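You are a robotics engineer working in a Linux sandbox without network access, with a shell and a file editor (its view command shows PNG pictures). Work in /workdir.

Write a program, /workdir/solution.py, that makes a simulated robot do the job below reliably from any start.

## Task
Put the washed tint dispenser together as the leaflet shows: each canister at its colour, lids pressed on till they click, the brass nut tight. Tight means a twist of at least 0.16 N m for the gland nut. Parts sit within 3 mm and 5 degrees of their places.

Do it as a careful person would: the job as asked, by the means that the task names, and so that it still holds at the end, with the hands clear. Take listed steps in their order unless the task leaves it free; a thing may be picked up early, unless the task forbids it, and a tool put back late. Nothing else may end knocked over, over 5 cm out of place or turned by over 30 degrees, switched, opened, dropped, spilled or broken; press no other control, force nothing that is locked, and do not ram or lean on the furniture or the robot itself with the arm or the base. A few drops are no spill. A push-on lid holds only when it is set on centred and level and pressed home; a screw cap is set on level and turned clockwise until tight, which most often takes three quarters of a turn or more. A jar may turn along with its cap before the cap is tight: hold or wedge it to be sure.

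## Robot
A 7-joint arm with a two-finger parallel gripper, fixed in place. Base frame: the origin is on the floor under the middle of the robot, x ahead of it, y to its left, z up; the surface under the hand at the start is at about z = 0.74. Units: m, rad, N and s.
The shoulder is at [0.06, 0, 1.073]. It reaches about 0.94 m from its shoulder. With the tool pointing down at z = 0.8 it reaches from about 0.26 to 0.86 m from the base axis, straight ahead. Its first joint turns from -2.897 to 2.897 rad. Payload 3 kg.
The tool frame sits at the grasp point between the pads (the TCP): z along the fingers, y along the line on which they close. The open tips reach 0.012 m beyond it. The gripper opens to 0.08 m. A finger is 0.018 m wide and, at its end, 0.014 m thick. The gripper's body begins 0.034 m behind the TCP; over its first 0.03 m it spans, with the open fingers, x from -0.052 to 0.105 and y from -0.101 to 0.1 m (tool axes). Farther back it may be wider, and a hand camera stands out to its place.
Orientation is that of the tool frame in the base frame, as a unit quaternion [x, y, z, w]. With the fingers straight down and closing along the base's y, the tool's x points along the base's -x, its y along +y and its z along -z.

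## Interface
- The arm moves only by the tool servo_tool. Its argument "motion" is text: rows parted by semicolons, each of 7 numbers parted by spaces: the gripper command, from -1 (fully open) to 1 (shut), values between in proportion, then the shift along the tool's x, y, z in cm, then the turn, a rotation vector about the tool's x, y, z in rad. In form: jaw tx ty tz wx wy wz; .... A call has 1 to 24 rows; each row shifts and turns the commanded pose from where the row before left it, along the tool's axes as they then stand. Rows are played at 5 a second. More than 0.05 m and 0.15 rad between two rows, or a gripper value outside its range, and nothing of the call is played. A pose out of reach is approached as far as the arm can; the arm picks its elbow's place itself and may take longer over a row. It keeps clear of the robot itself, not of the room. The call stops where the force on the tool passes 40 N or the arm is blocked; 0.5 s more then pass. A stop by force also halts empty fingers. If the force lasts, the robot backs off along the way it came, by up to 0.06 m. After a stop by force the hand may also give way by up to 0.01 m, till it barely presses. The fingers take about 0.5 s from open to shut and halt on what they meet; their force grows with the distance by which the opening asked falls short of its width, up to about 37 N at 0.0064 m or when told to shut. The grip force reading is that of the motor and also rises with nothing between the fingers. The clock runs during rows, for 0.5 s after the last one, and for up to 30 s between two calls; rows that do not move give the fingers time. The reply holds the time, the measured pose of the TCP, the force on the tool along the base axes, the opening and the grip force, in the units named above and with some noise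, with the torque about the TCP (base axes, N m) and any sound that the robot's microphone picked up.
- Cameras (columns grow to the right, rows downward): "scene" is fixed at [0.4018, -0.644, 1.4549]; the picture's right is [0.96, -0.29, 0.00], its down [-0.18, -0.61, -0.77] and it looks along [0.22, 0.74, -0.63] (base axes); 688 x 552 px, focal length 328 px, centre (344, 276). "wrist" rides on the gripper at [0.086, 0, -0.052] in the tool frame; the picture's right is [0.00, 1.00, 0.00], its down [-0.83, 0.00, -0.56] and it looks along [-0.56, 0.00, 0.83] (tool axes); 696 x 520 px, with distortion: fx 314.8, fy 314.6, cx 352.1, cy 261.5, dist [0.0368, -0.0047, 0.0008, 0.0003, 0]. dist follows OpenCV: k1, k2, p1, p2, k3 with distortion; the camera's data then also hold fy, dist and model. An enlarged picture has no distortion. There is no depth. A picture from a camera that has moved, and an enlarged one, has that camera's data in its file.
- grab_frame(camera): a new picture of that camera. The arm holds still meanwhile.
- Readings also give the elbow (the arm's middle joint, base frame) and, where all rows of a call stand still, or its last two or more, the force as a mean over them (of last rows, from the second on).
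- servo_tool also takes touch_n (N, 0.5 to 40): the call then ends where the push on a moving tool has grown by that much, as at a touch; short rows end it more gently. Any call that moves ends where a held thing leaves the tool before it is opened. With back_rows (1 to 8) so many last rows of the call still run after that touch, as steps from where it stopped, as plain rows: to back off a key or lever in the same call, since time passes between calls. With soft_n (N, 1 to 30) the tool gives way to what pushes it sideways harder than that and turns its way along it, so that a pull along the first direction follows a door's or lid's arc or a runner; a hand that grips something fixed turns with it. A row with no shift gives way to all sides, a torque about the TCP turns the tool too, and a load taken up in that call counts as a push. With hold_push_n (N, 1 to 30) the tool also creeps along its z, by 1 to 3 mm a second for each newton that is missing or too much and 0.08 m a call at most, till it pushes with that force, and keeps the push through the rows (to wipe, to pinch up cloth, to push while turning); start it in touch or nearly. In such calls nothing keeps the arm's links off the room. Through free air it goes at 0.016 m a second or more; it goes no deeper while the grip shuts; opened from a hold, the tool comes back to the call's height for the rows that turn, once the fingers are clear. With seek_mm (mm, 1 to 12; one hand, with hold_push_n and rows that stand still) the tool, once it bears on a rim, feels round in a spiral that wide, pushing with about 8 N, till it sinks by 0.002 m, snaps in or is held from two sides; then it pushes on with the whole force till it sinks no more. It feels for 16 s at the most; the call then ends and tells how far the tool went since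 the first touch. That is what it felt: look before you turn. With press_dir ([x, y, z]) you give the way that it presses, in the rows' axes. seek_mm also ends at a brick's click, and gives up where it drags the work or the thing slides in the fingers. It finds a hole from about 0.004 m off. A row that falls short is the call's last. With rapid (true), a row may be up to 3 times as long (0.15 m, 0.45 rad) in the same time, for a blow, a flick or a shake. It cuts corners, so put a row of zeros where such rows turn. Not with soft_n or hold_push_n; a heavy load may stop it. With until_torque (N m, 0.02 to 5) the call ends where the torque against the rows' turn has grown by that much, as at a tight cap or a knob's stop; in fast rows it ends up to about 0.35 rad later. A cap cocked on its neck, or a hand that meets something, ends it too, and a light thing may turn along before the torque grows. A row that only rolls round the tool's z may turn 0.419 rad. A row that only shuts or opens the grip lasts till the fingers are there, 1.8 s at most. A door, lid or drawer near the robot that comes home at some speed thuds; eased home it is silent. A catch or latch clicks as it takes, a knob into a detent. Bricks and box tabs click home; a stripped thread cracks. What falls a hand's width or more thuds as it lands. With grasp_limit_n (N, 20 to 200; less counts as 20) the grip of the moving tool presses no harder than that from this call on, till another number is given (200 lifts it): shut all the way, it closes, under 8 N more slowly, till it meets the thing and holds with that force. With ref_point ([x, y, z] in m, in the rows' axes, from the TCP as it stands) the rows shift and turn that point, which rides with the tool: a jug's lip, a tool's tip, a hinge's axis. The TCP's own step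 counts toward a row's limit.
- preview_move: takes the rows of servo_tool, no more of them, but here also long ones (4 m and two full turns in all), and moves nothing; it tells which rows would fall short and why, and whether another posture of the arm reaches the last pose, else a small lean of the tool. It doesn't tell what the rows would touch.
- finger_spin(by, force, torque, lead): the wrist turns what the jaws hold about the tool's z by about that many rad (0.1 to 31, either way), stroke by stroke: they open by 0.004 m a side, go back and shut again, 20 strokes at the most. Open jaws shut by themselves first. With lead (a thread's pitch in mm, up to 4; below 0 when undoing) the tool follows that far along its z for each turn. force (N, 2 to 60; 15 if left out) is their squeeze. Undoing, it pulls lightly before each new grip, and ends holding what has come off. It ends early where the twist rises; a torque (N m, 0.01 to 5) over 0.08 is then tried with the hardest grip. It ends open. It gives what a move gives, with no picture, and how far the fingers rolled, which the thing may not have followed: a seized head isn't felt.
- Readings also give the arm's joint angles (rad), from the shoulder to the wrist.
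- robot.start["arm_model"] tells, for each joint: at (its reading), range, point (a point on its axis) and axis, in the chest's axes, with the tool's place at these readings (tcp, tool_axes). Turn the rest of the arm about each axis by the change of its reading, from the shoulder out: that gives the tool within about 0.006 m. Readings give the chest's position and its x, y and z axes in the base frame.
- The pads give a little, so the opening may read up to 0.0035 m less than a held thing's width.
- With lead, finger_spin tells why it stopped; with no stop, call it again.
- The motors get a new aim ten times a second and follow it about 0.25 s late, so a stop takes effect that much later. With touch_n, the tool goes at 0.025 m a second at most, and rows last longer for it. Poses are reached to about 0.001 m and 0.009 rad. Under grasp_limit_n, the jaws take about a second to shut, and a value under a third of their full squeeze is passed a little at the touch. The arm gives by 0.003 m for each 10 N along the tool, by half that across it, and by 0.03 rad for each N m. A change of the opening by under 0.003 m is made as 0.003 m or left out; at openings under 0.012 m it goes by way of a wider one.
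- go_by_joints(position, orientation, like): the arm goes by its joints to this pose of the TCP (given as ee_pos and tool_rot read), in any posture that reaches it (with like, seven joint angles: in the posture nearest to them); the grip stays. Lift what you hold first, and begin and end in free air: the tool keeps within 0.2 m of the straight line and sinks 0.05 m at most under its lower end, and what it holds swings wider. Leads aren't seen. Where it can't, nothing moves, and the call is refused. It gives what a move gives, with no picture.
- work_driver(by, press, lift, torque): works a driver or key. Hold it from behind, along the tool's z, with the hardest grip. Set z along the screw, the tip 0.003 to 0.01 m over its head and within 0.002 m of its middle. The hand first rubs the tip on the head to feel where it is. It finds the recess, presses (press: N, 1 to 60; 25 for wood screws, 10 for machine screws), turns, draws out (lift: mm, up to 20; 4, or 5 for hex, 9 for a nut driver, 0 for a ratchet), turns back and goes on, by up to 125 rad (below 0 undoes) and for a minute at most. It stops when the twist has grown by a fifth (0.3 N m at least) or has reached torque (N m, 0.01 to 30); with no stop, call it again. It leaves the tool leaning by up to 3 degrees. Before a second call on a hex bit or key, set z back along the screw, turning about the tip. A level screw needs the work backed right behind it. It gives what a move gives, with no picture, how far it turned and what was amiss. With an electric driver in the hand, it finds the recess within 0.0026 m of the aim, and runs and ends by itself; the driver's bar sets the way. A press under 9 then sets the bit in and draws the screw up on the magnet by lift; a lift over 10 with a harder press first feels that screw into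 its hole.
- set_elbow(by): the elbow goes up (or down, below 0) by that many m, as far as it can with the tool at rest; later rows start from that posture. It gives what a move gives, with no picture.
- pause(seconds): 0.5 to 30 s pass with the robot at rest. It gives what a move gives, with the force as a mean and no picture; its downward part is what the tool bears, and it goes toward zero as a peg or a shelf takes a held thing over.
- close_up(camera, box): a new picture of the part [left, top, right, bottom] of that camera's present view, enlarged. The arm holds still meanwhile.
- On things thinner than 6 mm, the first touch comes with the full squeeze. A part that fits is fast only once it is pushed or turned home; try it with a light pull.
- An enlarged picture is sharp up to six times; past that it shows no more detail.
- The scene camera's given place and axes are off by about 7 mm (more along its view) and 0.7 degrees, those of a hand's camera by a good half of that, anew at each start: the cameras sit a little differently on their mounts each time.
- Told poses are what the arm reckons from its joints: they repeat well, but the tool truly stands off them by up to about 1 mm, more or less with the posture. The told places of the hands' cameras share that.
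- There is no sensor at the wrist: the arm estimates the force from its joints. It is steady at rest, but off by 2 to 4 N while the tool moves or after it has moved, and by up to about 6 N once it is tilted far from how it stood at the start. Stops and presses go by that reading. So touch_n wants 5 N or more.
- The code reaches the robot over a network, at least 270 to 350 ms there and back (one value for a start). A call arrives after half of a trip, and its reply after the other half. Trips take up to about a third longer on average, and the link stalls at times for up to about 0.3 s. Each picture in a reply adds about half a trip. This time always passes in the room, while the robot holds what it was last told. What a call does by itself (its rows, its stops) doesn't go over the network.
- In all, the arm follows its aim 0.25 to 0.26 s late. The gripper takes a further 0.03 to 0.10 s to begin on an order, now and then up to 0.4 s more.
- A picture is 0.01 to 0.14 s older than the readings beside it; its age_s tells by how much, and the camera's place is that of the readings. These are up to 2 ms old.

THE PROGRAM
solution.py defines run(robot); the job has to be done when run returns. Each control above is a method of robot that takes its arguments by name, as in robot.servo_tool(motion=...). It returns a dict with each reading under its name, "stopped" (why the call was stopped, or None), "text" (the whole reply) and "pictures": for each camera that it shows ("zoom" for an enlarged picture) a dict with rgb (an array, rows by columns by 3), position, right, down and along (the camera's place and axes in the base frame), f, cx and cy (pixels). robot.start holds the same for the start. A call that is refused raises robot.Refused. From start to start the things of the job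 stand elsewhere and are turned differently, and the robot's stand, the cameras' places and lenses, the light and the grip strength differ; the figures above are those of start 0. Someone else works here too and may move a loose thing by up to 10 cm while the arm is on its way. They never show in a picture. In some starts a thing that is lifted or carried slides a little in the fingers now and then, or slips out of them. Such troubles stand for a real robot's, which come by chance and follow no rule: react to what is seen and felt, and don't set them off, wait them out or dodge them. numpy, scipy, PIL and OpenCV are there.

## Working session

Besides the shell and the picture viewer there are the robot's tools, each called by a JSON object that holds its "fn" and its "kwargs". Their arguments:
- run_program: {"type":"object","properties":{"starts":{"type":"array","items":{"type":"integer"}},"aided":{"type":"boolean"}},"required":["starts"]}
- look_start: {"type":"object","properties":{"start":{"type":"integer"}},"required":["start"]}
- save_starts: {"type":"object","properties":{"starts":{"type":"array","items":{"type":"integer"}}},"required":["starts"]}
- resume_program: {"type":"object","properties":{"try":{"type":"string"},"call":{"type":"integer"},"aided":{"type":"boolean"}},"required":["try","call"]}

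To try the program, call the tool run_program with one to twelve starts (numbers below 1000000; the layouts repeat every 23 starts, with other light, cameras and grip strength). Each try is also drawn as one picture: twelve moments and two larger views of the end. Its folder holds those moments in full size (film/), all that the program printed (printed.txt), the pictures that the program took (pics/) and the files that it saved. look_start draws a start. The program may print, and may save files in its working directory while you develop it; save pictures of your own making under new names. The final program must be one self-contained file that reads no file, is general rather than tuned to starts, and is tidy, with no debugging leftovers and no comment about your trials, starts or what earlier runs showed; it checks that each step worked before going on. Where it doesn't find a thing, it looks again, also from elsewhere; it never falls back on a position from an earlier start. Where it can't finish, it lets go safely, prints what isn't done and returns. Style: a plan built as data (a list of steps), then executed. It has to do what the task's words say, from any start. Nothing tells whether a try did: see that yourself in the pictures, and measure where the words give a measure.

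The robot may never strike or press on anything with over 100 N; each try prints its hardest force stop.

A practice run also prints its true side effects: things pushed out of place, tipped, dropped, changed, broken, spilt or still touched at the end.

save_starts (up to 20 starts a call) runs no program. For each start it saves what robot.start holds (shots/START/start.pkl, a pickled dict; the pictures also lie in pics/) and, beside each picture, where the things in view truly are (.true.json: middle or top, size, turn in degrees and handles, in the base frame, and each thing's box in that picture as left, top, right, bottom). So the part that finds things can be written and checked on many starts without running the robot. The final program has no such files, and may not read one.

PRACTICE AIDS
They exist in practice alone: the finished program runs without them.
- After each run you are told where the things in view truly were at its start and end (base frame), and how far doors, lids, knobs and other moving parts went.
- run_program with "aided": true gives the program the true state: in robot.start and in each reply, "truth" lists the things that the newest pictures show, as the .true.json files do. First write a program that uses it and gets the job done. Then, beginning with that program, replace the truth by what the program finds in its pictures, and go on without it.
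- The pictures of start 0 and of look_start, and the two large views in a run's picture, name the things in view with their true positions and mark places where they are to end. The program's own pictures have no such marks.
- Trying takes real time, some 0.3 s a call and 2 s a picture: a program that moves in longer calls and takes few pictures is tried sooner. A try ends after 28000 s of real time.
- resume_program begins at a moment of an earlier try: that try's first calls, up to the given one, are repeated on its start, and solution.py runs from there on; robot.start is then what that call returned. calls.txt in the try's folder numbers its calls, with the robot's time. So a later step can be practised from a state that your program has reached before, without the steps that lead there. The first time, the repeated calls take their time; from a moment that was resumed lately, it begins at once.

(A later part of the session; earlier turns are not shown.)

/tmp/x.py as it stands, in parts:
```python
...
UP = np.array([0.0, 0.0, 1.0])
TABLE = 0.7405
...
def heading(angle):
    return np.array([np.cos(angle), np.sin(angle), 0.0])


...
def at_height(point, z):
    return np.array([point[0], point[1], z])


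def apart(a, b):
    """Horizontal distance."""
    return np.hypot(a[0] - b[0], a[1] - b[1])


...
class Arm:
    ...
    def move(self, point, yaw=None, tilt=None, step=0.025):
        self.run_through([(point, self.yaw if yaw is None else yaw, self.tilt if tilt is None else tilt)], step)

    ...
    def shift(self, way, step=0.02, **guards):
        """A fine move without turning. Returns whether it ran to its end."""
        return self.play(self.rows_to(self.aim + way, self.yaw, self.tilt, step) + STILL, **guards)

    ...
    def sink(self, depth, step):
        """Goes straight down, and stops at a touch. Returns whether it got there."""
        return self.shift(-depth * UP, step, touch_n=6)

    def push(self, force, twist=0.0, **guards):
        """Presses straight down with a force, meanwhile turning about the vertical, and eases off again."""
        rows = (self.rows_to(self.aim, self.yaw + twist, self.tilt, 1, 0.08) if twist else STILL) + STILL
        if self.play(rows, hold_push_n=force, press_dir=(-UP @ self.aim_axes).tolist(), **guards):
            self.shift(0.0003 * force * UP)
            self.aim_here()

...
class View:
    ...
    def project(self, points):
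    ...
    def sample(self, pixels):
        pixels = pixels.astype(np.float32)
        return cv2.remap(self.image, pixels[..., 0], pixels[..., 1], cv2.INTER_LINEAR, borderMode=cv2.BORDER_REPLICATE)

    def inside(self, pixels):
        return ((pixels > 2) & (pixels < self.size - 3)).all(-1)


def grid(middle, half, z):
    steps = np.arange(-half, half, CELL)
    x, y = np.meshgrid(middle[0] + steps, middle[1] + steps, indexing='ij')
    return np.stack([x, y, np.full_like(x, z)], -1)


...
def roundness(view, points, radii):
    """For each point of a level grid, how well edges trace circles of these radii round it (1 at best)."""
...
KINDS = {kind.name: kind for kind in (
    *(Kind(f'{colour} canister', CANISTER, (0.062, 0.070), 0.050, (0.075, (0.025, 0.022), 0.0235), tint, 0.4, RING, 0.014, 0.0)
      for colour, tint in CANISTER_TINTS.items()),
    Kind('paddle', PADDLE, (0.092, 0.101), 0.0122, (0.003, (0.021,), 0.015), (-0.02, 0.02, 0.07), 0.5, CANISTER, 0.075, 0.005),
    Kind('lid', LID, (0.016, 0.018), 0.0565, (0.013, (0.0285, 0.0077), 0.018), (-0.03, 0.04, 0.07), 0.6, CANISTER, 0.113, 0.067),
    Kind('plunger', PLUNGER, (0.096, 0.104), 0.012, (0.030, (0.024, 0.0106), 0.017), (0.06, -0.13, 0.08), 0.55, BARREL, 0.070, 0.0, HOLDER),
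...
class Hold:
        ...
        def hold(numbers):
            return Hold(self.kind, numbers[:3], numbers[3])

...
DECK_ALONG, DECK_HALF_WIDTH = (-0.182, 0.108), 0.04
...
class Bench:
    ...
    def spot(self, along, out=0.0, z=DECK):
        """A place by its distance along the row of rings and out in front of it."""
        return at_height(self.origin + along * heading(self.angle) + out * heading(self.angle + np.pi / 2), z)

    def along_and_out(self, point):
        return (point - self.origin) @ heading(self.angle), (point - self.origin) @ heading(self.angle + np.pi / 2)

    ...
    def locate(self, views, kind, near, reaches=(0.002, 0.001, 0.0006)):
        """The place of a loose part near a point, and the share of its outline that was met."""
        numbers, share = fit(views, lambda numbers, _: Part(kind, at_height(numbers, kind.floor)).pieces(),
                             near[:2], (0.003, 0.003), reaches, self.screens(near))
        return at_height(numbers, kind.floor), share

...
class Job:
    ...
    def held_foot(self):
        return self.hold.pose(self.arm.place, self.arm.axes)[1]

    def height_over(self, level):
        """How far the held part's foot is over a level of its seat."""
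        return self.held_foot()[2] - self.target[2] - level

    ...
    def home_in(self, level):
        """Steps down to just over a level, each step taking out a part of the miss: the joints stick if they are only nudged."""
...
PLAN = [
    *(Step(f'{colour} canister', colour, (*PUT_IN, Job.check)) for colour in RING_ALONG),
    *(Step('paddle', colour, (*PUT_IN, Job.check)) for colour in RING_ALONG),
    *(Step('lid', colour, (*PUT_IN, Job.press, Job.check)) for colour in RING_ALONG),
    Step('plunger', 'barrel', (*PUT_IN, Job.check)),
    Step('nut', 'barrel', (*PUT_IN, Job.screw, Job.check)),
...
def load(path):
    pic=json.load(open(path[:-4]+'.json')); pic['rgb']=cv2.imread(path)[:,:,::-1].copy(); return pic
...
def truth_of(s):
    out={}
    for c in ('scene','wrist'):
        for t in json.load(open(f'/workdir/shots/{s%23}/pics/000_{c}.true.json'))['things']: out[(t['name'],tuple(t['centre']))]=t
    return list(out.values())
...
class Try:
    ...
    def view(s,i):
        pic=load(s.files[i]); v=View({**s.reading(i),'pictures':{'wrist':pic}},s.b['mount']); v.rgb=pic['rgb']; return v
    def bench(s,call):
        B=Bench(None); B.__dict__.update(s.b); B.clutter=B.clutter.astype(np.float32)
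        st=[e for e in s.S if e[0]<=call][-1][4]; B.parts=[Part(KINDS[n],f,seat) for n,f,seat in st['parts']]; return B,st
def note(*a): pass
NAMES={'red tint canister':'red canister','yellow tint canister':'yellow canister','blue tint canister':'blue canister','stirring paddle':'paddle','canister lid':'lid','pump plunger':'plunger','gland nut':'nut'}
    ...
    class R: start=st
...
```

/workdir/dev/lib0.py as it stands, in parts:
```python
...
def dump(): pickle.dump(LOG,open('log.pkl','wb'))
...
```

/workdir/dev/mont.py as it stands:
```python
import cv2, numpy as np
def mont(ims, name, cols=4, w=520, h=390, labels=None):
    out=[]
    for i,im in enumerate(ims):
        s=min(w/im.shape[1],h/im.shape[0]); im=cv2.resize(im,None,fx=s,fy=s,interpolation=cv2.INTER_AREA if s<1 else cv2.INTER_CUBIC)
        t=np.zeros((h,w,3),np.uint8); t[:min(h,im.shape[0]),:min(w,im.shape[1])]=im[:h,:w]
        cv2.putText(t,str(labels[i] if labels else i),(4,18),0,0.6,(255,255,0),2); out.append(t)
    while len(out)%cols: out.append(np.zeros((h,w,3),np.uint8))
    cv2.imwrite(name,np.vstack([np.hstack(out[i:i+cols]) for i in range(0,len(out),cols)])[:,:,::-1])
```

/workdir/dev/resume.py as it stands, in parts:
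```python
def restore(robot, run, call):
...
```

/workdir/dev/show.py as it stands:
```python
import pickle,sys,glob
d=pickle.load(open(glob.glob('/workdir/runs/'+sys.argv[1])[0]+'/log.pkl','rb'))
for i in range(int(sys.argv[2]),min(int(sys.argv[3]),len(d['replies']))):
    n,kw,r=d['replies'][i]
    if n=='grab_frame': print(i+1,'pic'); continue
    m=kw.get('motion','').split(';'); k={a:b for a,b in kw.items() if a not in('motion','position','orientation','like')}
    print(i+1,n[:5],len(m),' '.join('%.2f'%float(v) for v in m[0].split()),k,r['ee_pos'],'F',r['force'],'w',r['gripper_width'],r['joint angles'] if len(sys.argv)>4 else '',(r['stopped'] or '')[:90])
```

```bash
cd /workdir && grep -A200 '===== plunger' runs/030_start3/log.txt | cut -c1-170 | awk 'NR<42 || NR>52' | head -70; for s in 5 9 13 15; do grep stroke runs/030_start$s/log.txt | tail -5 | cut -c1-120; done; grep -h sits runs/030_*/log.txt | awk '{printf "%s ", $3}'; grep -h -B8 -A3 TROUBLE runs/030_start9/log.txt | cut -c1-150
```

```text
457 ===== plunger barrel
461 grip [689.5 305.9 745.5] cost 0.02 h0.096 o0.026 t0.1 turn 0.5 0.5
465 locate 0.672 [0.1 -0.0 0.0]
469 locate 0.668 [0.0 -0.0 0.0]
472 gripped 0.0117 <-0.3 0.6 -95.6 t0.097>
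475 watch 0.0121 <0.2 0.4 -95.9 t0.092> 0.745 <-0.0 0.4 -95.6 t0.092>
479 watch 0.0121 <0.2 0.2 -95.9 t0.093> 0.770 <0.0 0.2 -95.6 t0.093>
479 target 0.663 [-0.6 0.7 -0.0]
482 watch 0.0121 <-0.0 0.1 -96.0 t0.093> 0.756 <-0.3 0.1 -95.6 t0.093>
482 target 0.596 [-0.2 -0.1 0.0]
489 miss 7 [0.3 0.2 -72.0]
491 lower True 0.0001 [0.2 -0.0 -0.1] [0.6, -2.1, 3.9]
496 sits 0.463 [0.1 0.1 0.2]
498 ===== nut barrel
501 grip [623.3 435.7 740.5] cost 0.26 h0.018 o0.049 t0.5 turn 0.1 1.2
505 locate 0.898 [0.3 -0.3 0.0]
510 locate 0.871 [-0.2 0.1 0.0]
513 gripped 0.0347 <-0.2 0.1 -17.5 t0.502>
516 watch 0.0347 <0.3 -0.1 -17.8 t0.503> 0.938 <-0.9 -0.1 -17.5 t0.503>
521 watch 0.0343 <0.8 0.3 -17.6 t0.502> 0.946 <0.3 0.3 -17.5 t0.502>
521 target 0.608 [-0.8 1.0 -0.0]
524 watch 0.0343 <0.7 0.3 -17.9 t0.500> 0.888 <-1.2 0.3 -17.5 t0.500>
524 target 0.634 [0.1 0.0 -0.2]
534 miss 9 [0.0 -0.3 -114.4]
536 lower True 0.0028 [-0.2 -1.4 -69.6] [-0.5, 1.6, 5.2]
538 REMEDY {'twist': 0.0} 0.0023 [-0.2 -1.6 -69.1] None
539 lower True 0.0019 [-0.8 -2.0 -68.7] [-0.2, 1.5, 8.8]
540 swing 0.1000 -0.183 -1.283
551 stroke 1.100 0 0.0347 33.100 [0.1 0.1 0.1] [-0.6, -1.6, -1.6] [0.16, -0.05, 0.14]
556 stroke 2.200 0 0.0347 33.100 [0.4 0.0 -0.4] [0.7, 0.5, -1.1] [-0.04, 0.07, -0.02]
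561 stroke 3.300 0 0.0351 33.100 [0.2 0.3 0.1] [1.2, -2.2, 0.6] [0.17, 0.08, 0.12]
566 stroke 4.400 0 0.0351 32.700 [-0.0 0.1 0.2] [-0.4, -1.3, -1.6] [0.09, 0.02, -0.02]
571 stroke 5.500 0 0.0351 33.100 [0.1 -0.2 -0.4] [-0.5, -0.6, -0.5] [0.15, -0.08, 0.01]
576 stroke 6.600 0 0.0351 33.000 [-0.2 0.5 0.5] [0.1, 0.0, 1.0] [0.18, -0.1, 0.08]
581 stroke 7.700 0 0.0347 33.100 [0.1 0.6 -0.0] [0.2, -0.4, 0.5] [0.14, 0.0, 0.15]
586 stroke 8.800 0 0.0343 33.000 [-0.0 0.5 -0.2] [0.7, -0.4, -1.2] [0.17, 0.09, 0.16]
591 stroke 9.900 0 0.0343 33.300 [-0.8 -0.3 0.1] [-1.8, -0.4, -0.5] [-0.03, -0.07, 0.07]
596 stroke 11.000 0 0.0343 32.700 [-0.7 0.3 -0.6] [0.2, 0.2, -0.4] [0.12, -0.03, 0.08]
601 stroke 12.100 0 0.0347 32.600 [0.7 0.2 -0.2] [0.3, 0.5, 1.0] [0.03, 0.15, 0.17]
606 stroke 13.200 0 0.0347 32.800 [-0.4 -0.2 -0.3] [-0.9, 0.2, -0.5] [0.2, -0.09, -0.01]
611 stroke 14.300 0 0.0347 33.600 [-0.3 1.0 -0.0] [1.1, -1.0, 0.2] [0.2, 0.14, 0.05]
671 stroke 26.943 0 0.0351 33.300 [-0.3 0.9 -0.1] [0.6, 0.9, -2.5] [-0.11, 0.15, 0.07]
676 stroke 28.043 0 0.0351 33.000 [-0.2 0.1 0.1] [-0.3, 0.4, -0.5] [0.05, -0.08, 0.19]
677 TROUBLE it does not get tight [761.6 390.0 866.0]
683 sits 0.298 [-0.1 -1.0 -1.9]
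686 sits 0.249 [0.1 -0.4 0.8]
689 sits 0.268 [0.4 -0.4 -0.6]
692 sits 0.314 [-0.1 0.2 1.2]
692 ===== nut barrel
748 TROUBLE it was not found [405.3 777.8 1070.1]
758 sits 0.276 [0.1 -0.8 -0.5]
761 sits 0.284 [-0.1 -0.5 0.6]
764 sits 0.300 [0.9 -0.2 -1.2]
767 sits 0.294 [-0.1 0.4 0.6]
767 ===== nut barrel
823 TROUBLE it was not found [405.6 778.2 1070.1]
833 sits 0.341 [0.3 -1.0 -0.8]
836 sits 0.266 [0.0 -0.7 0.7]
839 sits 0.249 [0.9 -0.4 -1.1]
842 sits 0.290 [0.1 -0.2 1.0]
842 ===== nut barrel
897 TROUBLE it was not found [406.1 777.1 1070.0]
907 sits 0.289 [0.3 -1.1 -1.0]
910 sits 0.263 [0.3 -0.7 0.6]
913 sits 0.279 [0.6 -0.3 0.3]
916 sits 0.247 [-0.3 0.2 -1.2]
916 ===== nut barrel
972 TROUBLE it was not found [405.7 777.2 1069.9]
982 sits 0.276 [0.0 -1.1 -0.4]
985 sits 0.262 [0.2 -0.4 0.5]
660 stroke 18.171 0 0.0345 26.200 [-0.1 0.2 -0.0] [-2.1, -0.7, -0.2] [-0.3, 0.01, -0.13]
665 stroke 18.536 1 0.0351 25.700 [-0.3 0.2 0.1] [-0.5, 0.0, 0.4] [-0.01, -0.1, -0.27]
670 stroke 19.078 2 0.0345 23.800 [0.2 -0.7 -0.3] [-1.8, -0.4, 0.2] [-0.09, -0.11, -0.2]
675 stroke 19.178 3 0.0345 25.300 [-0.2 0.1 -0.0] [-0.1, -0.2, -0.5] [-0.02, -0.11, -0.18]
680 stroke 19.278 4 0.0345 26.200 [-0.1 -0.1 -0.0] [-0.7, -0.5, 0.9] [-0.15, -0.01, -0.22]
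681 stroke 17.922 0 0.0346 43.500 [0.3 -0.8 -0.0] [-5.5, -8.1, 2.4] [0.16, 0.11, 0.13]
686 stroke 18.517 1 0.0342 43.400 [0.7 -0.1 0.7] [0.4, 0.3, 0.4] [-0.18, 0.14, 0.01]
691 stroke 18.617 2 0.0347 44.200 [0.1 0.1 -0.5] [1.3, -0.8, 1.2] [-0.13, 0.39, -0.12]
696 stroke 18.795 3 0.0349 43.600 [-0.1 0.2 -0.6] [0.3, -1.5, 0.1] [-0.04, 0.21, -0.18]
701 stroke 18.895 4 0.0342 43.800 [-0.2 0.2 0.3] [-0.3, -0.4, 0.2] [-0.08, 0.14, -0.04]
595 stroke 18.113 0 0.0348 32.300 [-0.4 1.0 -0.7] [1.2, 2.4, 1.8] [0.26, -0.19, -0.12]
600 stroke 18.775 1 0.0343 31.700 [-0.4 0.6 -0.2] [3.0, -0.2, 2.3] [0.09, 0.11, -0.05]
605 stroke 19.011 2 0.0343 32.100 [-0.5 0.4 -0.3] [1.1, -2.0, 1.8] [0.26, 0.14, -0.16]
610 stroke 19.243 3 0.0343 31.600 [-0.9 -0.1 -0.3] [0.7, -1.8, 1.3] [0.31, -0.02, -0.28]
615 stroke 19.343 4 0.0350 31.000 [-0.5 0.3 0.4] [1.0, -2.1, 0.5] [0.2, 0.05, -0.2]
593 stroke 17.100 0 0.0352 36.200 [0.4 1.0 -1.0] [4.7, 2.7, 0.3] [-0.17, 0.11, 0.03]
598 stroke 18.896 1 0.0340 36.400 [-0.6 0.1 -0.2] [1.9, 3.4, 0.2] [-0.3, 0.15, -0.2]
603 stroke 19.134 2 0.0340 35.900 [0.3 1.1 -0.1] [1.6, 1.2, -0.4] [-0.07, -0.03, -0.05]
608 stroke 19.372 3 0.0344 33.000 [0.3 1.3 -0.1] [2.0, 1.0, -0.7] [-0.1, 0.04, -0.1]
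613 stroke 19.758 4 0.0344 35.500 [0.9 0.6 0.2] [3.2, 0.9, 0.8] [-0.04, 0.21, -0.05]
0.866 0.847 0.862 0.832 0.858 0.821 0.874 0.830 0.810 0.532 0.864 0.867 0.864 0.854 0.777 0.799 0.764 0.801 0.855 0.764 0.493 0.833 0.809 0.853 0.846 0.735 0.677 0.834 0.810 0.793 0.776 0.463 0.298 0.249 0.268 0.314 0.276 0.284 0.300 0.294 0.341 0.266 0.249 0.290 0.289 0.263 0.279 0.247 0.276 0.262 0.260 0.315 0.817 0.862 0.850 0.727 0.742 0.763 0.800 0.796 0.770 0.670 0.786 0.843 0.848 0.867 0.565 0.739 0.742 0.883 0.870 0.852 0.793 0.751 0.658 0.735 0.738 0.714 0.462 0.732 112 miss 7 [-0.1 -0.0 -15.5]
113 lower True 0.0000 [0.1 0.1 -0.0] [-0.7, -2.1, 2.4]
118 sits 0.883 [0.1 0.2 -0.5]
120 ===== yellow canister yellow
123 grip [475.7 654.6 740.5] cost 0.01 h0.062 o0.064 t0.0 turn 0.5 0.9
127 locate 0.886 [-0.3 -0.5 0.0]
131 locate 0.793 [0.3 -0.4 0.0]
134 gripped 0.0494 <0.1 -0.2 -62.0 t0.006>
135 TROUBLE it slipped out of the fingers [476.4 653.7 904.8]
139 ===== yellow canister yellow
142 grip [474.3 649.9 740.5] cost 0.01 h0.062 o0.064 t0.0 turn 0.5 0.9
146 locate 0.871 [-0.2 -0.3 0.0]
150 locate 0.153 [-0.3 0.6 0.0]
150 TROUBLE it is no longer where it was [474.4 649.9 840.4]
153 ===== yellow canister yellow
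159 grip [400.4 639.7 740.5] cost 0.01 h0.062 o0.064 t0.0 turn 0.5 0.9
163 locate 0.894 [-0.1 -0.3 0.0]
--
223 miss 7 [0.1 0.2 -15.8]
224 lower True 0.0004 [-0.7 0.8 -0.4] [0.4, -1.1, 3.1]
229 sits 0.852 [0.3 -0.4 -0.3]
231 ===== paddle red
234 grip [604.3 432.6 740.5] cost 0.01 h0.092 o0.026 t0.0 turn 0.4 0.5
238 locate 0.688 [-0.0 0.1 0.0]
242 locate 0.620 [0.2 -0.1 0.0]
245 gripped 0.0122 <-0.0 -0.0 -91.8 t0.005>
246 TROUBLE it slipped out of the fingers [604.8 432.3 910.5]
250 ===== paddle red
253 grip [605.6 433.0 740.5] cost 0.01 h0.092 o0.026 t0.0 turn 0.4 0.5
257 locate 0.703 [-0.4 -0.1 0.0]
```

View /workdir/runs/030_start3/film.png

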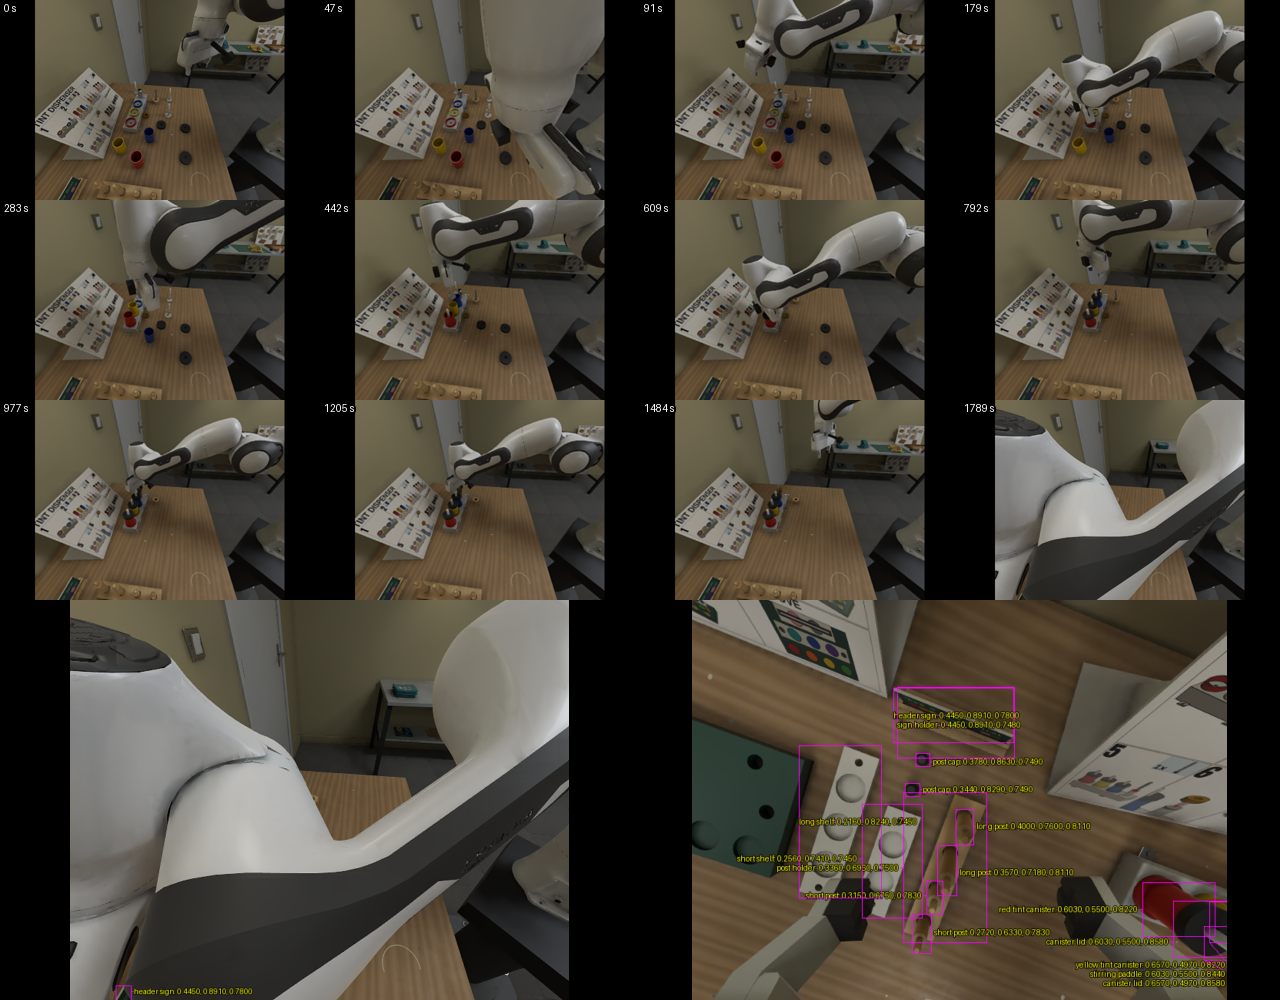

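```bash
cd /workdir && python - <<'EOF'
import pickle,numpy as np,glob
from scipy.spatial.transform import Rotation as R
np.set_printoptions(precision=2,suppress=True,linewidth=150)
rows=[]
for f in sorted(glob.glob('runs/03[0]_*/log.pkl'))+['runs/028_start16/log.pkl']:
    D=pickle.load(open(f,'rb')); d=D['replies']; st=[(e[0],e[1],e[2]) for e in D['state']]
    for i,(n,kw,r) in enumerate(d):
        if 'touch_n' in kw and not r['stopped'] and 'ee_pos' in d[i-1][2]:
            m=np.array([[float(v) for v in row.split()] for row in kw['motion'].split(';')]); s=m[:,1:4].sum(0)/100
            if np.linalg.norm(s)<0.03: continue
            p=d[i-1][2]; A=R.from_quat(p['tool_rot']); move=np.array(r['ee_pos'])-p['ee_pos']
            pred=A.apply(s); act=[e for e in st if e[0]<=i][-1]
            rows.append((act[1],act[2],np.linalg.norm(s),move[:2]*1000,pred[:2]*1000,p['ee_pos']))
for kind in ('take','lower'):
    x=[r for r in rows if r[0]==kind]; mv=np.array([r[3] for r in x]); pr=np.array([r[4] for r in x]); L=np.array([r[2] for r in x])
    az=np.array([np.arctan2(r[5][1],r[5][0]-0.06) for r in x]); 
    rot=lambda v: np.c_[v[:,0]*np.cos(az)+v[:,1]*np.sin(az),-v[:,0]*np.sin(az)+v[:,1]*np.cos(az)]
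    print(kind,len(x),'len',L.mean(),'drift mean(radial,tang)',rot(mv).mean(0),'sd',rot(mv).std(0),'| pred by measured axes',rot(pr).mean(0),rot(pr).std(0),'| resid',rot(mv-pr).mean(0),rot(mv-pr).std(0), 'corr',np.corrcoef(mv.ravel(),pr.ravel())[0,1])
EOF
python dev/show.py 030_start3 524 540 | cut -c1-170
cat > dev/t12.py <<'EOF'
T=Try('030_start7'); B,st=T.bench(10**6); print(B.grey)
views=[T.view(i) for i in T.frames[:22]]
for t in ([0.595,0.085],[0.491,0.06],[0.582,-0.015]):
    out=[]
    for v in views:
        near=at_height(np.array(t),TABLE+0.013)
        if not v.inside(v.project(near)) or apart(near,v.eye)>0.2: continue
        face=near+0.018*np.array([[heading(a) for a in np.arange(0,6.28,0.25)]]); r,g,b=np.median(np.log(v.sample(v.project(face)))[0],0)-B.grey
        pts=grid(near,0.05,TABLE+0.013); sc=roundness(v,pts,(0.0285,0.0077))[0]
        out.append('%.2f/%.2f,%.2f/%.2f'%(sc[28:38,28:38].max(),r-g,b-g,B.locate([v],KINDS['lid'],near)[1]))
    print(t,out)
mont([v.rgb for v in views[5:17]],'/tmp/m.png',cols=4,w=348,h=260)
EOF
cat src/*.py dev/off.py dev/t12.py > /tmp/x.py; python /tmp/x.py
```

```text
take 147 len 0.07006669333720561 drift mean(radial,tang) [0.01 0.01] sd [0.45 0.41] | pred by measured axes [-0.03 -0.02] [0.25 0.27] | resid [0.03 0.04] [0.42 0.44] corr 0.299929306098525
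lower 39 len 0.04733805427767746 drift mean(radial,tang) [-0.13 -0.08] sd [0.45 0.36] | pred by measured axes [-0.03 -0.02] [0.16 0.12] | resid [-0.1  -0.06] [0.49 0.39] corr -0.05717901341092764
525 servo 3 1.00 -0.02 0.01 0.24 0.00 0.00 0.00 {} [0.7616, 0.3916, 0.9223] F [-0.2, -0.2, 0.0] w 0.0343  
526 servo 3 1.00 0.11 0.00 0.17 0.00 0.00 0.00 {} [0.7615, 0.3916, 0.9198] F [-0.5, -0.6, 0.4] w 0.0343  
527 servo 3 1.00 0.11 -0.00 0.17 0.00 0.00 0.00 {} [0.7612, 0.3906, 0.9179] F [0.1, -1.3, -0.3] w 0.0343  
528 servo 3 1.00 0.01 -0.03 0.11 0.00 0.00 0.00 {} [0.7613, 0.3916, 0.9166] F [0.4, -2.3, 0.0] w 0.0343  
529 servo 3 1.00 0.01 -0.01 -0.01 0.00 0.00 0.00 {} [0.7613, 0.3916, 0.9166] F [0.4, -2.3, 0.0] w 0.0343  
530 servo 3 1.00 0.01 -0.01 -0.01 0.00 0.00 0.00 {} [0.7613, 0.3916, 0.9166] F [0.5, -2.4, 0.1] w 0.0343  
531 servo 3 1.00 0.01 -0.01 -0.01 0.00 0.00 0.00 {} [0.7623, 0.3909, 0.9166] F [0.8, -2.1, 0.0] w 0.0343  
532 servo 3 1.00 -0.03 0.04 0.02 0.00 0.00 0.00 {} [0.7623, 0.3909, 0.9166] F [0.8, -2.1, 0.0] w 0.0343  
533 servo 3 1.00 -0.03 0.04 0.02 0.00 0.00 0.00 {} [0.7614, 0.3917, 0.9171] F [0.6, -2.2, 0.4] w 0.0343  
534 servo 3 1.00 0.03 -0.01 0.01 0.00 0.00 0.00 {} [0.7615, 0.3917, 0.9172] F [0.6, -2.2, 0.3] w 0.0343  
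535 servo 24 1.00 0.09 0.00 0.17 0.00 0.00 0.00 {'touch_n': 6} [0.7614, 0.3925, 0.8727] F [-1.4, 0.7, 2.6] w 0.0343  
536 servo 3 1.00 0.09 0.00 0.17 0.00 0.00 0.00 {'touch_n': 6} [0.7616, 0.3927, 0.8725] F [-0.5, 1.6, 5.2] w 0.0343  
537 servo 4 1.00 0.00 0.00 0.00 0.00 0.00 0.00 {'hold_push_n': 10, 'press_dir': [0.48144928957528954, 0.0, 0.876473948025524]} [0.7618, 0.393, 0.8719] F [-1.4, 2.0, 8.7] 
538 servo 3 1.00 -0.14 0.00 -0.26 0.00 0.00 0.00 {} [0.7617, 0.3929, 0.8719] F [0.0, 1.4, 5.6] w 0.0343  
539 servo 4 1.00 0.09 0.00 0.16 -0.00 0.00 0.00 {'touch_n': 6} [0.7623, 0.3933, 0.8715] F [-0.2, 1.5, 8.8] w 0.0343  
540 servo 2 -0.07 0.00 0.00 0.00 0.00 0.00 0.00 {} [0.7623, 0.3931, 0.8714] F [0.5, 0.6, -0.1] w 0.0433  
[2.3522 2.3739 2.3868]
[0.595, 0.085] ['0.89/0.02,-0.02/0.91', '0.90/0.02,-0.01/0.93', '0.88/0.02,-0.01/0.76', '0.87/0.01,-0.02/0.78', '0.90/0.02,-0.02/0.85']
[0.491, 0.06] ['0.89/0.02,-0.01/0.84', '0.89/0.02,-0.02/0.87', '0.54/0.01,0.01/0.74', '0.76/0.01,-0.00/0.82']
[0.582, -0.015] ['0.89/0.02,-0.01/0.77', '0.81/0.00,0.03/0.93', '0.89/0.02,-0.02/0.97', '0.90/0.01,0.00/0.96', '0.90/0.01,-0.01/0.93', '0.90/0.02,-0.01/0.90', '0.90/0.01,-0.02/0.87', '0.91/0.01,-0.01/0.94']
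```

View /tmp/m.png

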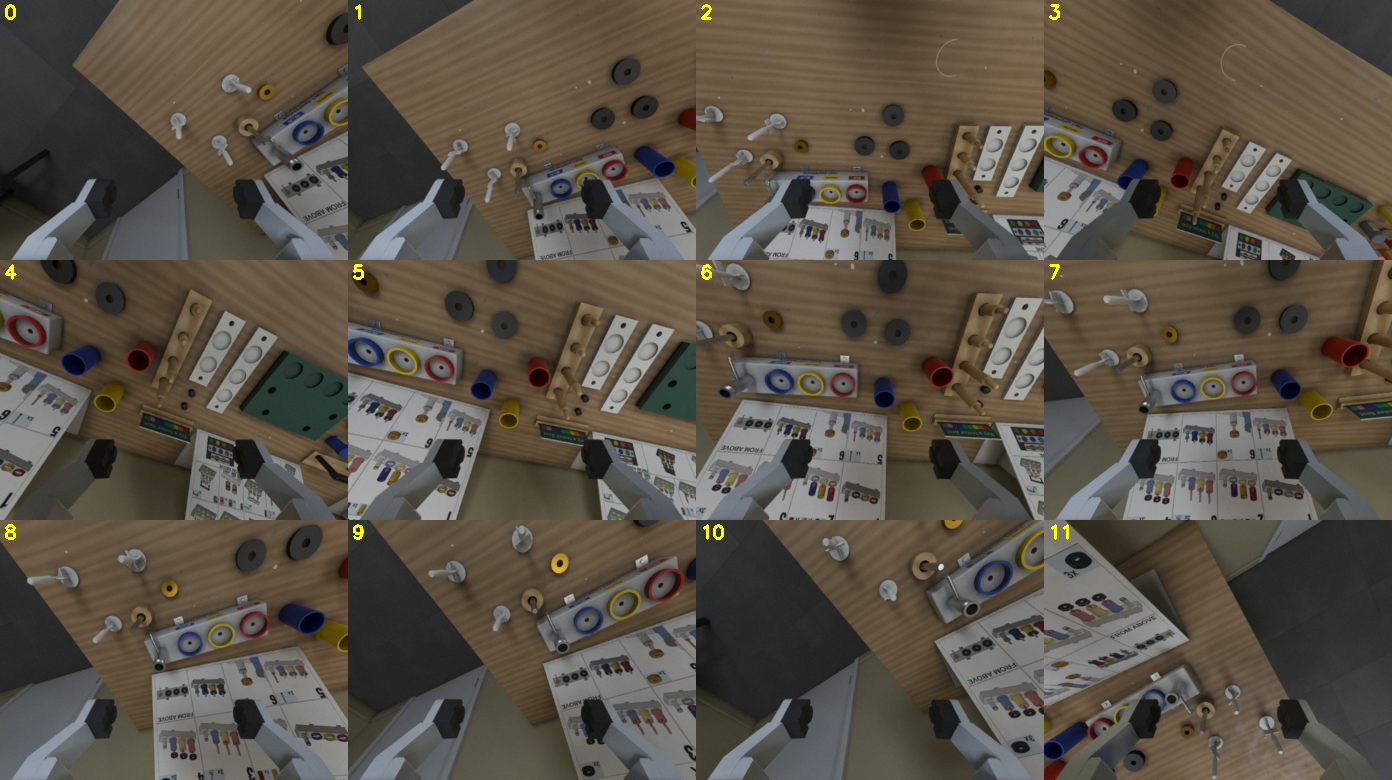

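```bash
cd /workdir && cat > dev/r2.py <<'EOF'
def _run(robot):
    job, index, first = restore(robot, '030_start3', 534)
    arm = job.arm; step = PLAN[index]; kind = job.hold.kind
    T = job.target.copy()
    arm.sink(job.height_over(0.078), 0.002)
    for dx, dy in [(0,2),(0,1.3),(0,0.7),(0,-2),(0,-1.3),(0,-0.7),(2,0),(1.3,0),(0.7,0),(-2,0),(-1.3,0),(-0.7,0),(0,0)]:
        job.target = T + [dx/1000, dy/1000, 0]
        job.home_in(0.0705)
        ok = arm.sink(0.008, 0.001)
        a = job.held_foot() - T; f = arm.reply['force']
        arm.push(12)
        b = job.held_foot() - T
        up = arm.shift(0.082 * UP + at_height(0*UP, 0) - (job.held_foot() - T)[2] * UP, 0.002, touch_n=10)
        note('TRIAL', dx, dy, ok, a, f, b, 'up', up, job.held_foot() - T, arm.width, arm.heard)
        if not up: break
EOF
cat src/*.py dev/hooks.py dev/resume.py dev/r2.py > solution.py
cat > dev/t13.py <<'EOF'
import collections
rows=[]
runs=[r.split('/')[-1] for r in sorted(glob.glob('/workdir/runs/0[23]*_start*')) if os.path.exists(r+'/log.pkl') and int(r.split('/')[-1][:3]) in (26,28,30)]
for run in runs:
    try: T=Try(run); B,st=T.bench(T.S[0][0])
    except Exception as e: print(run,'skip'); continue
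    s=int(run.split('start')[1]); views=[T.view(i) for i in T.frames[:22]]
    truth=[(NAMES[t['name']],np.array(t['centre'])) for t in truth_of(s) if t['name'] in NAMES]
    plain=np.array([[B.spot(al,out) for al in (-0.125,-0.115) for out in (-0.025,-0.01,0.01,0.025)]])
    lin=lambda v,P: v.sample(v.project(P))[0]**2-8
    grey=np.median(np.vstack([lin(v,plain) for v in views[:5]]),0)
    for v in views[4::2]:
        middle=v.eye+0.2*v.axes[:,2]
        for kind in KINDS.values():
            if kind.name in('yellow canister','blue canister'): continue
            z,radii,pl=kind.mark; pts=grid(middle,0.24,TABLE+z); score=roundness(v,pts,radii)[0]
            for near in pts[(score>0.3)&(score==cv2.dilate(score,np.ones((15,15))))]:
                al,out=B.along_and_out(near)
                if DECK_ALONG[0]<al<DECK_ALONG[1] and abs(out)<DECK_HALF_WIDTH: continue
                foot,share=B.locate([v],kind,near)
                if share<kind.proof: continue
                c=np.median(lin(v,near+pl*np.array([[heading(a) for a in np.arange(0,6.28,0.25)]])),0)
                who=[n for n,p in truth if apart(p,foot)<0.008 and n.split()[-1]==kind.name.split()[-1]]
                rows.append((run,kind.name.split()[-1],who[0] if who else None,share,c,grey,foot))
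pickle.dump(rows,open('/tmp/tints.pkl','wb'))
EOF
cat src/*.py dev/off.py > /tmp/x.py; sed '/^if __name__/,$d' dev/t5.py >> /tmp/x.py; cat dev/t13.py >> /tmp/x.py; time python /tmp/x.py
```

```text
real	1m12.985s
user	1m12.421s
sys	0m0.520s
```

{"fn": "resume_program", "kwargs": {"try": "030_start3", "call": 534}}

```text
start 3: the program ran to its end; ended at 1095 s after 96 calls; force stops 1, the hardest at 40 N; side effects: tint gland is still touched; picture: runs/031_start3/film.png
truly, at the start (base frame, m): red tint canister middle [0.414, 0.617, 0.777], turned -34.0 degrees; stirring paddle middle [0.884, 0.361, 0.794], turned 88.0 degrees; yellow tint canister middle [0.521, 0.652, 0.777], turned -44.0 degrees; stirring paddle middle [0.649, 0.211, 0.794], turned -116.0 degrees; blue tint canister middle [0.478, 0.51, 0.777], turned -20.0 degrees; stirring paddle middle [0.54, 0.321, 0.794], turned -82.0 degrees; pump plunger middle [0.69, 0.307, 0.801], turned -32.0 degrees; canister lid middle [0.292, 0.433, 0.746], turned -133.0 degrees; canister lid middle [0.401, 0.309, 0.746], turned -124.0 degrees; canister lid middle [0.508, 0.406, 0.746], turned 107.0 degrees; gland nut middle [0.624, 0.437, 0.747], turned 123.0 degrees; plunger holder middle [0.69, 0.307, 0.755], turned -32.0 degrees
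truly, at the end (base frame, m): red tint canister middle [0.603, 0.55, 0.822], turned -48.0 degrees; stirring paddle middle [0.709, 0.444, 0.844], turned 61.0 degrees; yellow tint canister middle [0.657, 0.497, 0.822], turned -36.0 degrees; stirring paddle middle [0.656, 0.497, 0.844], turned -99.0 degrees; blue tint canister middle [0.709, 0.444, 0.822], turned -7.0 degrees; stirring paddle middle [0.603, 0.55, 0.844], turned -71.0 degrees; pump plunger middle [0.761, 0.391, 0.841], turned -27.0 degrees; canister lid middle [0.709, 0.444, 0.858], turned -131.0 degrees; canister lid middle [0.657, 0.497, 0.858], turned -103.0 degrees; canister lid middle [0.603, 0.55, 0.858], turned 125.0 degrees; gland nut middle [0.761, 0.391, 0.859], turned 171.0 degrees; plunger holder middle [0.69, 0.307, 0.755], turned -32.0 degrees; leaflet middle [0.755, 0.687, 0.873], turned -37.0 degrees
truly, parts that move: light switch rocker turns from -7 (shut) to 7 (open) degrees: 7 at the start, 7 to 7 on the way, 7 at the end
```

```bash
cd /workdir && cat runs/031_start3/log.txt | cut -c1-200; cat runs/031_start3/printed.txt; python dev/show.py 031_start3 90 100 | cut -c1-250; python - <<'EOF'
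import pickle,numpy as np,collections
np.set_printoptions(precision=2,suppress=True,linewidth=150)
rows=pickle.load(open('/tmp/tints.pkl','rb'))
G=collections.defaultdict(list)
for run,kind,who,share,c,grey,foot in rows:
    t=np.log(c+3)-np.log(grey+3); G[kind,who].append((t[0]-t[1],t[2]-t[1],t[1],share,*foot[:2],int(run.split('start')[1])))
for k,v in sorted(G.items(),key=str):
    v=np.array(v)
    if k[1]: print(k,len(v),'r-g',np.percentile(v[:,0],[0,5,50,95,100]),'b-g',np.percentile(v[:,1],[0,5,50,95,100]),'lum',np.percentile(v[:,2],[0,50,100]))
    else:
        print(k,len(v)); 
        for x in v[:40]: print('    ',x)
EOF
```

```text
3 miss 2 [-0.2 0.2 -73.1]
7 TRIAL 0 2 False [0.1 2.1 69.9] [0.7, 0.1, 1.8] [0.3 2.1 69.5] up True [-0.2 2.2 79.5] 0.0343 
13 miss 6 [0.2 -0.2 -72.0]
17 TRIAL 0 1.300 False [0.0 1.7 69.6] [-0.1, -1.6, 2.1] [0.6 1.0 68.2] up True [0.3 1.2 79.8] 0.0343 
21 miss 4 [-0.3 -0.1 -72.7]
25 TRIAL 0 0.700 False [0.2 0.2 68.0] [-1.3, -1.5, 1.3] [0.3 0.6 66.3] up True [-0.0 0.4 79.3] 0.0343 
30 miss 5 [-0.3 0.1 -72.0]
34 TRIAL 0 -2 False [0.3 -2.4 70.1] [-0.8, -1.8, 1.4] [0.6 -2.2 69.9] up True [0.2 -1.7 78.1] 0.0343 
37 miss 3 [-0.1 -0.1 -72.8]
41 TRIAL 0 -1.300 False [0.1 -1.5 69.8] [0.4, -1.9, 2.0] [0.3 -0.8 65.6] up True [-0.1 -1.3 82.7] 0.0343 
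46 miss 5 [0.0 -0.0 -72.7]
50 TRIAL 0 -0.700 True [0.2 -0.7 65.7] [3.7, -2.1, 3.2] [0.2 -0.7 65.7] up True [-0.5 -0.3 78.9] 0.0343 
53 miss 3 [-0.2 -0.1 -72.7]
57 TRIAL 2 0 False [2.1 0.0 69.5] [-1.5, -2.7, 2.3] [2.3 0.1 69.5] up True [2.2 0.1 79.7] 0.0343 
61 miss 4 [-0.1 -0.0 -73.3]
65 TRIAL 1.300 0 False [1.7 0.3 69.3] [-0.5, 0.4, 0.9] [1.8 0.1 69.3] up True [2.1 0.8 78.4] 0.0343 
75 miss 9 [0.4 -0.7 -72.2]
79 TRIAL 0.700 0 False [0.1 0.5 66.7] [1.1, -2.8, -0.7] [0.0 0.5 66.6] up True [1.0 0.3 76.7] 0.0343 
81 miss 2 [-0.1 0.0 -72.9]
84 TRIAL -2 0 False [0.0 0.0 67.0] [8.3, 1.1, -4.7] [0.5 0.4 68.8] up True [0.9 0.2 82.5] 0.0343 
92 miss 8 [-0.2 0.2 -72.0]
96 TRIAL -1.300 0 False [-0.1 0.5 68.0] [0.2, -2.3, 1.0] [-0.0 0.4 68.0] up False [-0.5 0.4 68.1] 0.0343 
91 servo 3 1.00 -0.02 0.00 0.01 0.00 0.00 0.00 {} [0.7596, 0.3918, 0.8751] F [0.8, -0.7, 1.9] w 0.0343  
92 servo 3 1.00 0.03 -0.04 -0.02 0.00 0.00 0.00 {} [0.7605, 0.3911, 0.8748] F [0.6, -0.9, 1.9] w 0.0343  
93 servo 11 1.00 0.04 0.00 0.08 0.00 0.00 0.00 {'touch_n': 6} [0.7615, 0.3918, 0.8708] F [0.2, -2.3, 1.0] w 0.0343  stopped in row 7: the force on the tool changed by as much as was asked; the commanded pos
94 servo 4 1.00 0.00 0.00 0.00 0.00 0.00 0.00 {'hold_push_n': 12, 'press_dir': [0.48171825874849417, -0.005488271194573707, 0.8763089626767568]} [0.7615, 0.3917, 0.8708] F [0.2, -1.9, 12.1] w 0.0343  
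95 servo 3 1.00 -0.17 0.00 -0.32 0.00 0.00 -0.00 {} [0.7615, 0.3917, 0.8708] F [2.3, -0.7, 7.3] w 0.0343  
96 servo 10 1.00 -0.08 -0.00 -0.15 -0.00 0.00 0.00 {'touch_n': 10} [0.7611, 0.3917, 0.8709] F [0.3, -1.2, -0.3] w 0.0343  stopped in row 6: the force on the tool changed by as much as was asked; the commanded pos
('canister', 'blue canister') 73 r-g [-0.28 -0.25 -0.14 -0.03  0.15] b-g [0.3  0.34 0.51 0.61 0.65] lum [-1.24 -0.72 -0.33]
('canister', 'red canister') 53 r-g [0.57 0.72 0.9  1.07 1.13] b-g [-0.42 -0.3  -0.13 -0.06 -0.01] lum [-1.24 -0.88 -0.5 ]
('canister', 'yellow canister') 55 r-g [0.1  0.13 0.17 0.19 0.21] b-g [-1.4  -1.28 -1.05 -0.69 -0.5 ] lum [-0.14  0.07  0.34]
('canister', None) 12
     [ 0.07 -0.07 -0.73  0.44  0.46  0.3   0.  ]
     [ 0.1  -0.07 -1.54  0.44  0.43  0.54  2.  ]
     [ 0.21 -0.24 -0.52  0.4   0.86 -0.09 16.  ]
     [ 0.11 -0.1  -0.82  0.4   0.37  0.28  2.  ]
     [ 0.22 -0.32 -0.67  0.47  0.71  0.17  8.  ]
     [ 0.12 -0.08 -0.88  0.43  0.51 -0.15 15.  ]
     [ 0.1  -0.1  -0.91  0.5   0.56 -0.08 15.  ]
     [ 0.04 -0.05 -0.41  0.41  0.82 -0.27 15.  ]
     [ 0.03 -0.01  0.19  0.42  0.83 -0.26 15.  ]
     [ 0.11 -0.12 -1.    0.46  0.66 -0.15  5.  ]
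     [ 0.08 -0.15 -1.09  0.72  0.6   0.08  7.  ]
     [ 0.09 -0.08 -0.95  0.41  0.32  0.44  9.  ]
('lid', 'lid') 188 r-g [-0.02 -0.01  0.01  0.03  0.04] b-g [-0.05 -0.03  0.03  0.06  0.07] lum [-1.5  -0.92 -0.31]
('lid', None) 46
     [-0.45  0.91 -1.92  1.    0.79  0.08 13.  ]
     [-0.69  1.27 -2.69  1.    0.8   0.08 13.  ]
     [-0.73  1.12 -2.46  1.    0.79  0.1  13.  ]
     [-0.79  1.05 -2.39  1.    0.74  0.1  13.  ]
     [ 0.3  -2.67 -0.97  1.    0.79 -0.21 13.  ]
     [ 0.25 -2.82 -0.59  1.    0.86  0.44 16.  ]
     [ 0.26 -3.03 -0.65  1.    0.39  0.64  2.  ]
     [-0.83  0.89 -1.94  1.    0.43  0.52  2.  ]
     [ 0.32 -2.87 -0.95  1.    0.33  0.57  2.  ]
     [ 0.3  -2.66 -0.84  1.    0.52  0.73  4.  ]
     [-0.74  1.17 -2.22  0.69  0.39  0.67  4.  ]
     [ 0.34 -2.56 -0.86  1.    0.45  0.73  4.  ]
     [ 2.15 -0.08 -3.23  0.88  0.25  0.64  4.  ]
     [-0.59  1.21 -2.64  0.83  0.65  0.03  6.  ]
     [ 0.25 -2.23 -0.65  1.    0.75  0.03  6.  ]
     [ 0.26 -2.46 -1.    1.    0.77  0.02  6.  ]
     [-0.55  1.2  -2.79  0.86  0.62  0.07  6.  ]
     [ 0.33 -2.32 -1.19  0.9   0.72  0.07  6.  ]
     [-0.51  1.18 -2.79  1.    0.57  0.03  6.  ]
     [ 0.31 -2.28 -1.07  1.    0.72  0.02  6.  ]
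     [ 2.05 -0.26 -2.62  0.64  0.77  0.45 16.  ]
     [ 0.24 -2.9  -0.42  1.    0.87  0.45 16.  ]
     [-0.82  1.07 -2.05  1.    0.78  0.32 16.  ]
     [ 0.26 -3.15 -0.51  1.    0.38  0.64  2.  ]
     [ 0.31 -3.01 -0.8   1.    0.33  0.64  2.  ]
     [-0.93  0.89 -2.28  0.93  0.41  0.55  2.  ]
     [-0.76  0.95 -2.23  0.88  0.6   0.51  8.  ]
     [ 0.27 -2.76 -0.95  1.    0.67  0.7   8.  ]
     [-0.67  1.13 -2.56  0.87  0.58  0.54  8.  ]
     [-0.69  1.2  -2.5   1.    0.81  0.08 13.  ]
     [ 2.01 -0.21 -2.74  1.    0.86 -0.04 13.  ]
     [ 0.28 -2.65 -0.93  1.    0.79 -0.21 13.  ]
     [ 0.32 -2.61 -1.18  0.82  0.74  0.06 15.  ]
     [-0.66  1.09 -2.51  0.73  0.57 -0.   15.  ]
     [-0.59  1.11 -2.35  1.    0.5   0.51  3.  ]
     [ 0.27 -2.28 -1.    1.    0.55  0.67  3.  ]
     [-0.39  1.23 -2.62  0.92  0.47  0.53  3.  ]
     [ 0.35 -2.19 -1.07  0.87  0.48  0.67  3.  ]
     [ 0.23 -2.03 -0.52  0.66  0.86  0.01  5.  ]
     [ 0.3  -2.73 -1.1   0.94  0.88  0.05  5.  ]
('nut', 'nut') 79 r-g [-0.02  0.14  0.27  0.32  0.34] b-g [-1.53 -1.36 -1.16 -0.9   0.05] lum [-0.86 -0.21  0.67]
('nut', None) 16
     [-0.91  1.07 -2.13  1.    0.48  0.6   0.  ]
     [ 0.04 -0.07 -0.66  0.64  0.77  0.47  0.  ]
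     [-0.6   1.09 -2.61  0.89  0.44  0.56  0.  ]
     [ 0.03 -0.11 -0.39  0.67  0.73  0.44  2.  ]
     [ 0.28 -2.61 -0.83  1.    0.51  0.74  4.  ]
     [-0.75  1.24 -2.44  1.    0.38  0.67  4.  ]
     [ 0.03 -0.1  -0.5   0.6   0.7   0.48  4.  ]
     [ 0.33 -2.51 -0.87  0.92  0.44  0.73  4.  ]
     [-0.72  1.23 -2.22  0.65  0.8   0.37 16.  ]
     [ 0.04 -0.11 -0.54  0.61  0.73  0.44  2.  ]
     [ 0.27 -2.8  -0.89  1.    0.67  0.7   8.  ]
     [-0.69  1.15 -2.42  0.95  0.78  0.1  13.  ]
     [ 0.03 -0.02 -0.52  0.57  0.69 -0.35 15.  ]
     [ 0.03 -0.13 -0.53  0.64  0.8   0.44  3.  ]
     [ 0.04 -0.14 -0.49  0.56  0.78 -0.26  7.  ]
     [-0.34  1.26 -2.82  0.56  0.48  0.58  9.  ]
('paddle', 'paddle') 137 r-g [0.   0.01 0.03 0.05 0.1 ] b-g [-0.11 -0.07 -0.03 -0.01 -0.  ] lum [-0.41  0.02  0.24]
('paddle', None) 3
     [ 0.02  0.04 -0.56  0.54  0.67  0.31 16.  ]
     [ 0.21 -0.6  -0.7   0.78  0.53 -0.3  15.  ]
     [ 0.3  -1.09 -0.36  0.59  0.66  0.29  9.  ]
('plunger', 'plunger') 56 r-g [0.15 0.16 0.19 0.21 0.23] b-g [-0.38 -0.37 -0.32 -0.25 -0.21] lum [-0.54 -0.09  0.13]
('plunger', None) 1
     [-0.75  0.94 -2.52  0.71  0.58  0.04 15.  ]
```

```bash
cd /workdir && python dev/show.py 031_start3 75 90 | cut -c1-330; cat runs/031_start3/calls.txt | tail -22 | cut -c1-120 | head -12
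```

```text
76 servo 11 1.00 0.04 0.00 0.08 0.00 0.00 0.00 {'touch_n': 6} [0.7616, 0.3918, 0.8695] F [1.1, -2.8, -0.7] w 0.0343  stopped in row 7: the force on the tool changed by as much as was asked; the commanded pos
77 servo 4 1.00 0.00 0.00 0.00 0.00 0.00 0.00 {'hold_push_n': 12, 'press_dir': [0.4825211716230312, 0.0028295439558463364, 0.8758797363888146]} [0.7616, 0.3918, 0.8694] F [-4.1, -5.0, 11.0] w 0.0343  
78 servo 3 1.00 -0.17 -0.00 -0.32 -0.00 0.00 0.00 {} [0.7616, 0.3918, 0.8694] F [-2.0, -4.0, 7.3] w 0.0343  
79 servo 10 1.00 -0.09 0.00 -0.17 0.00 0.00 -0.00 {'touch_n': 10} [0.7626, 0.3916, 0.8795] F [0.1, -1.0, 0.1] w 0.0343  
80 servo 3 1.00 0.09 0.30 0.18 0.00 0.00 0.00 {} [0.759, 0.391, 0.8778] F [-0.1, -0.6, -0.5] w 0.0343  
81 servo 3 1.00 0.08 -0.04 0.18 0.00 0.00 0.00 {} [0.7597, 0.3913, 0.8757] F [0.0, -0.4, -1.0] w 0.0343  
82 servo 11 1.00 0.04 0.00 0.08 0.00 0.00 0.00 {'touch_n': 6} [0.7615, 0.3913, 0.8699] F [8.3, 1.1, -4.7] w 0.0343  stopped in row 8: the force on the tool changed by as much as was asked; the commanded pos
83 servo 4 1.00 0.00 0.00 0.00 0.00 0.00 0.00 {'hold_push_n': 12, 'press_dir': [0.48364817124998627, 0.004272859749721081, 0.8752520717576755]} [0.7619, 0.3917, 0.8717] F [-0.5, -1.3, -2.0] w 0.0343  stopped in row 2: the force on the tool passed its limit at 40 N (the readings are from af
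84 servo 9 1.00 -0.09 -0.00 -0.16 -0.01 0.00 0.00 {'touch_n': 10} [0.7625, 0.3915, 0.8853] F [0.3, 0.3, 0.0] w 0.0343  
85 servo 3 1.00 0.09 0.22 0.18 0.00 0.00 0.00 {} [0.7598, 0.3916, 0.8835] F [0.6, -1.0, 0.9] w 0.0343  
86 servo 3 1.00 0.11 -0.03 0.17 0.00 0.00 0.00 {} [0.7596, 0.3916, 0.8813] F [0.3, 0.0, 1.1] w 0.0343  
87 servo 3 1.00 0.11 -0.04 0.17 0.00 0.00 0.00 {} [0.7605, 0.3908, 0.8791] F [0.6, -0.5, 1.2] w 0.0343  
88 servo 3 1.00 0.07 0.01 0.19 0.00 0.00 0.00 {} [0.7605, 0.3911, 0.877] F [-0.1, -1.0, 1.4] w 0.0343  
89 servo 3 1.00 0.07 0.01 0.15 0.00 0.00 0.00 {} [0.7604, 0.391, 0.8752] F [0.0, -0.4, 1.7] w 0.0343  
90 servo 3 1.00 -0.02 0.00 0.01 0.00 0.00 0.00 {} [0.7604, 0.391, 0.8752] F [0.1, -0.4, 1.7] w 0.0343  
609 1057.1 s servo_tool
610 1059.4 s servo_tool
611 1061.1 s servo_tool
612 1062.6 s servo_tool
613 1065.5 s servo_tool
614 1067.0 s servo_tool
615 1068.6 s servo_tool
616 1071.2 s servo_tool
617 1072.4 s servo_tool
618 1075.1 s servo_tool
619 1076.5 s servo_tool
620 1078.0 s servo_tool
```

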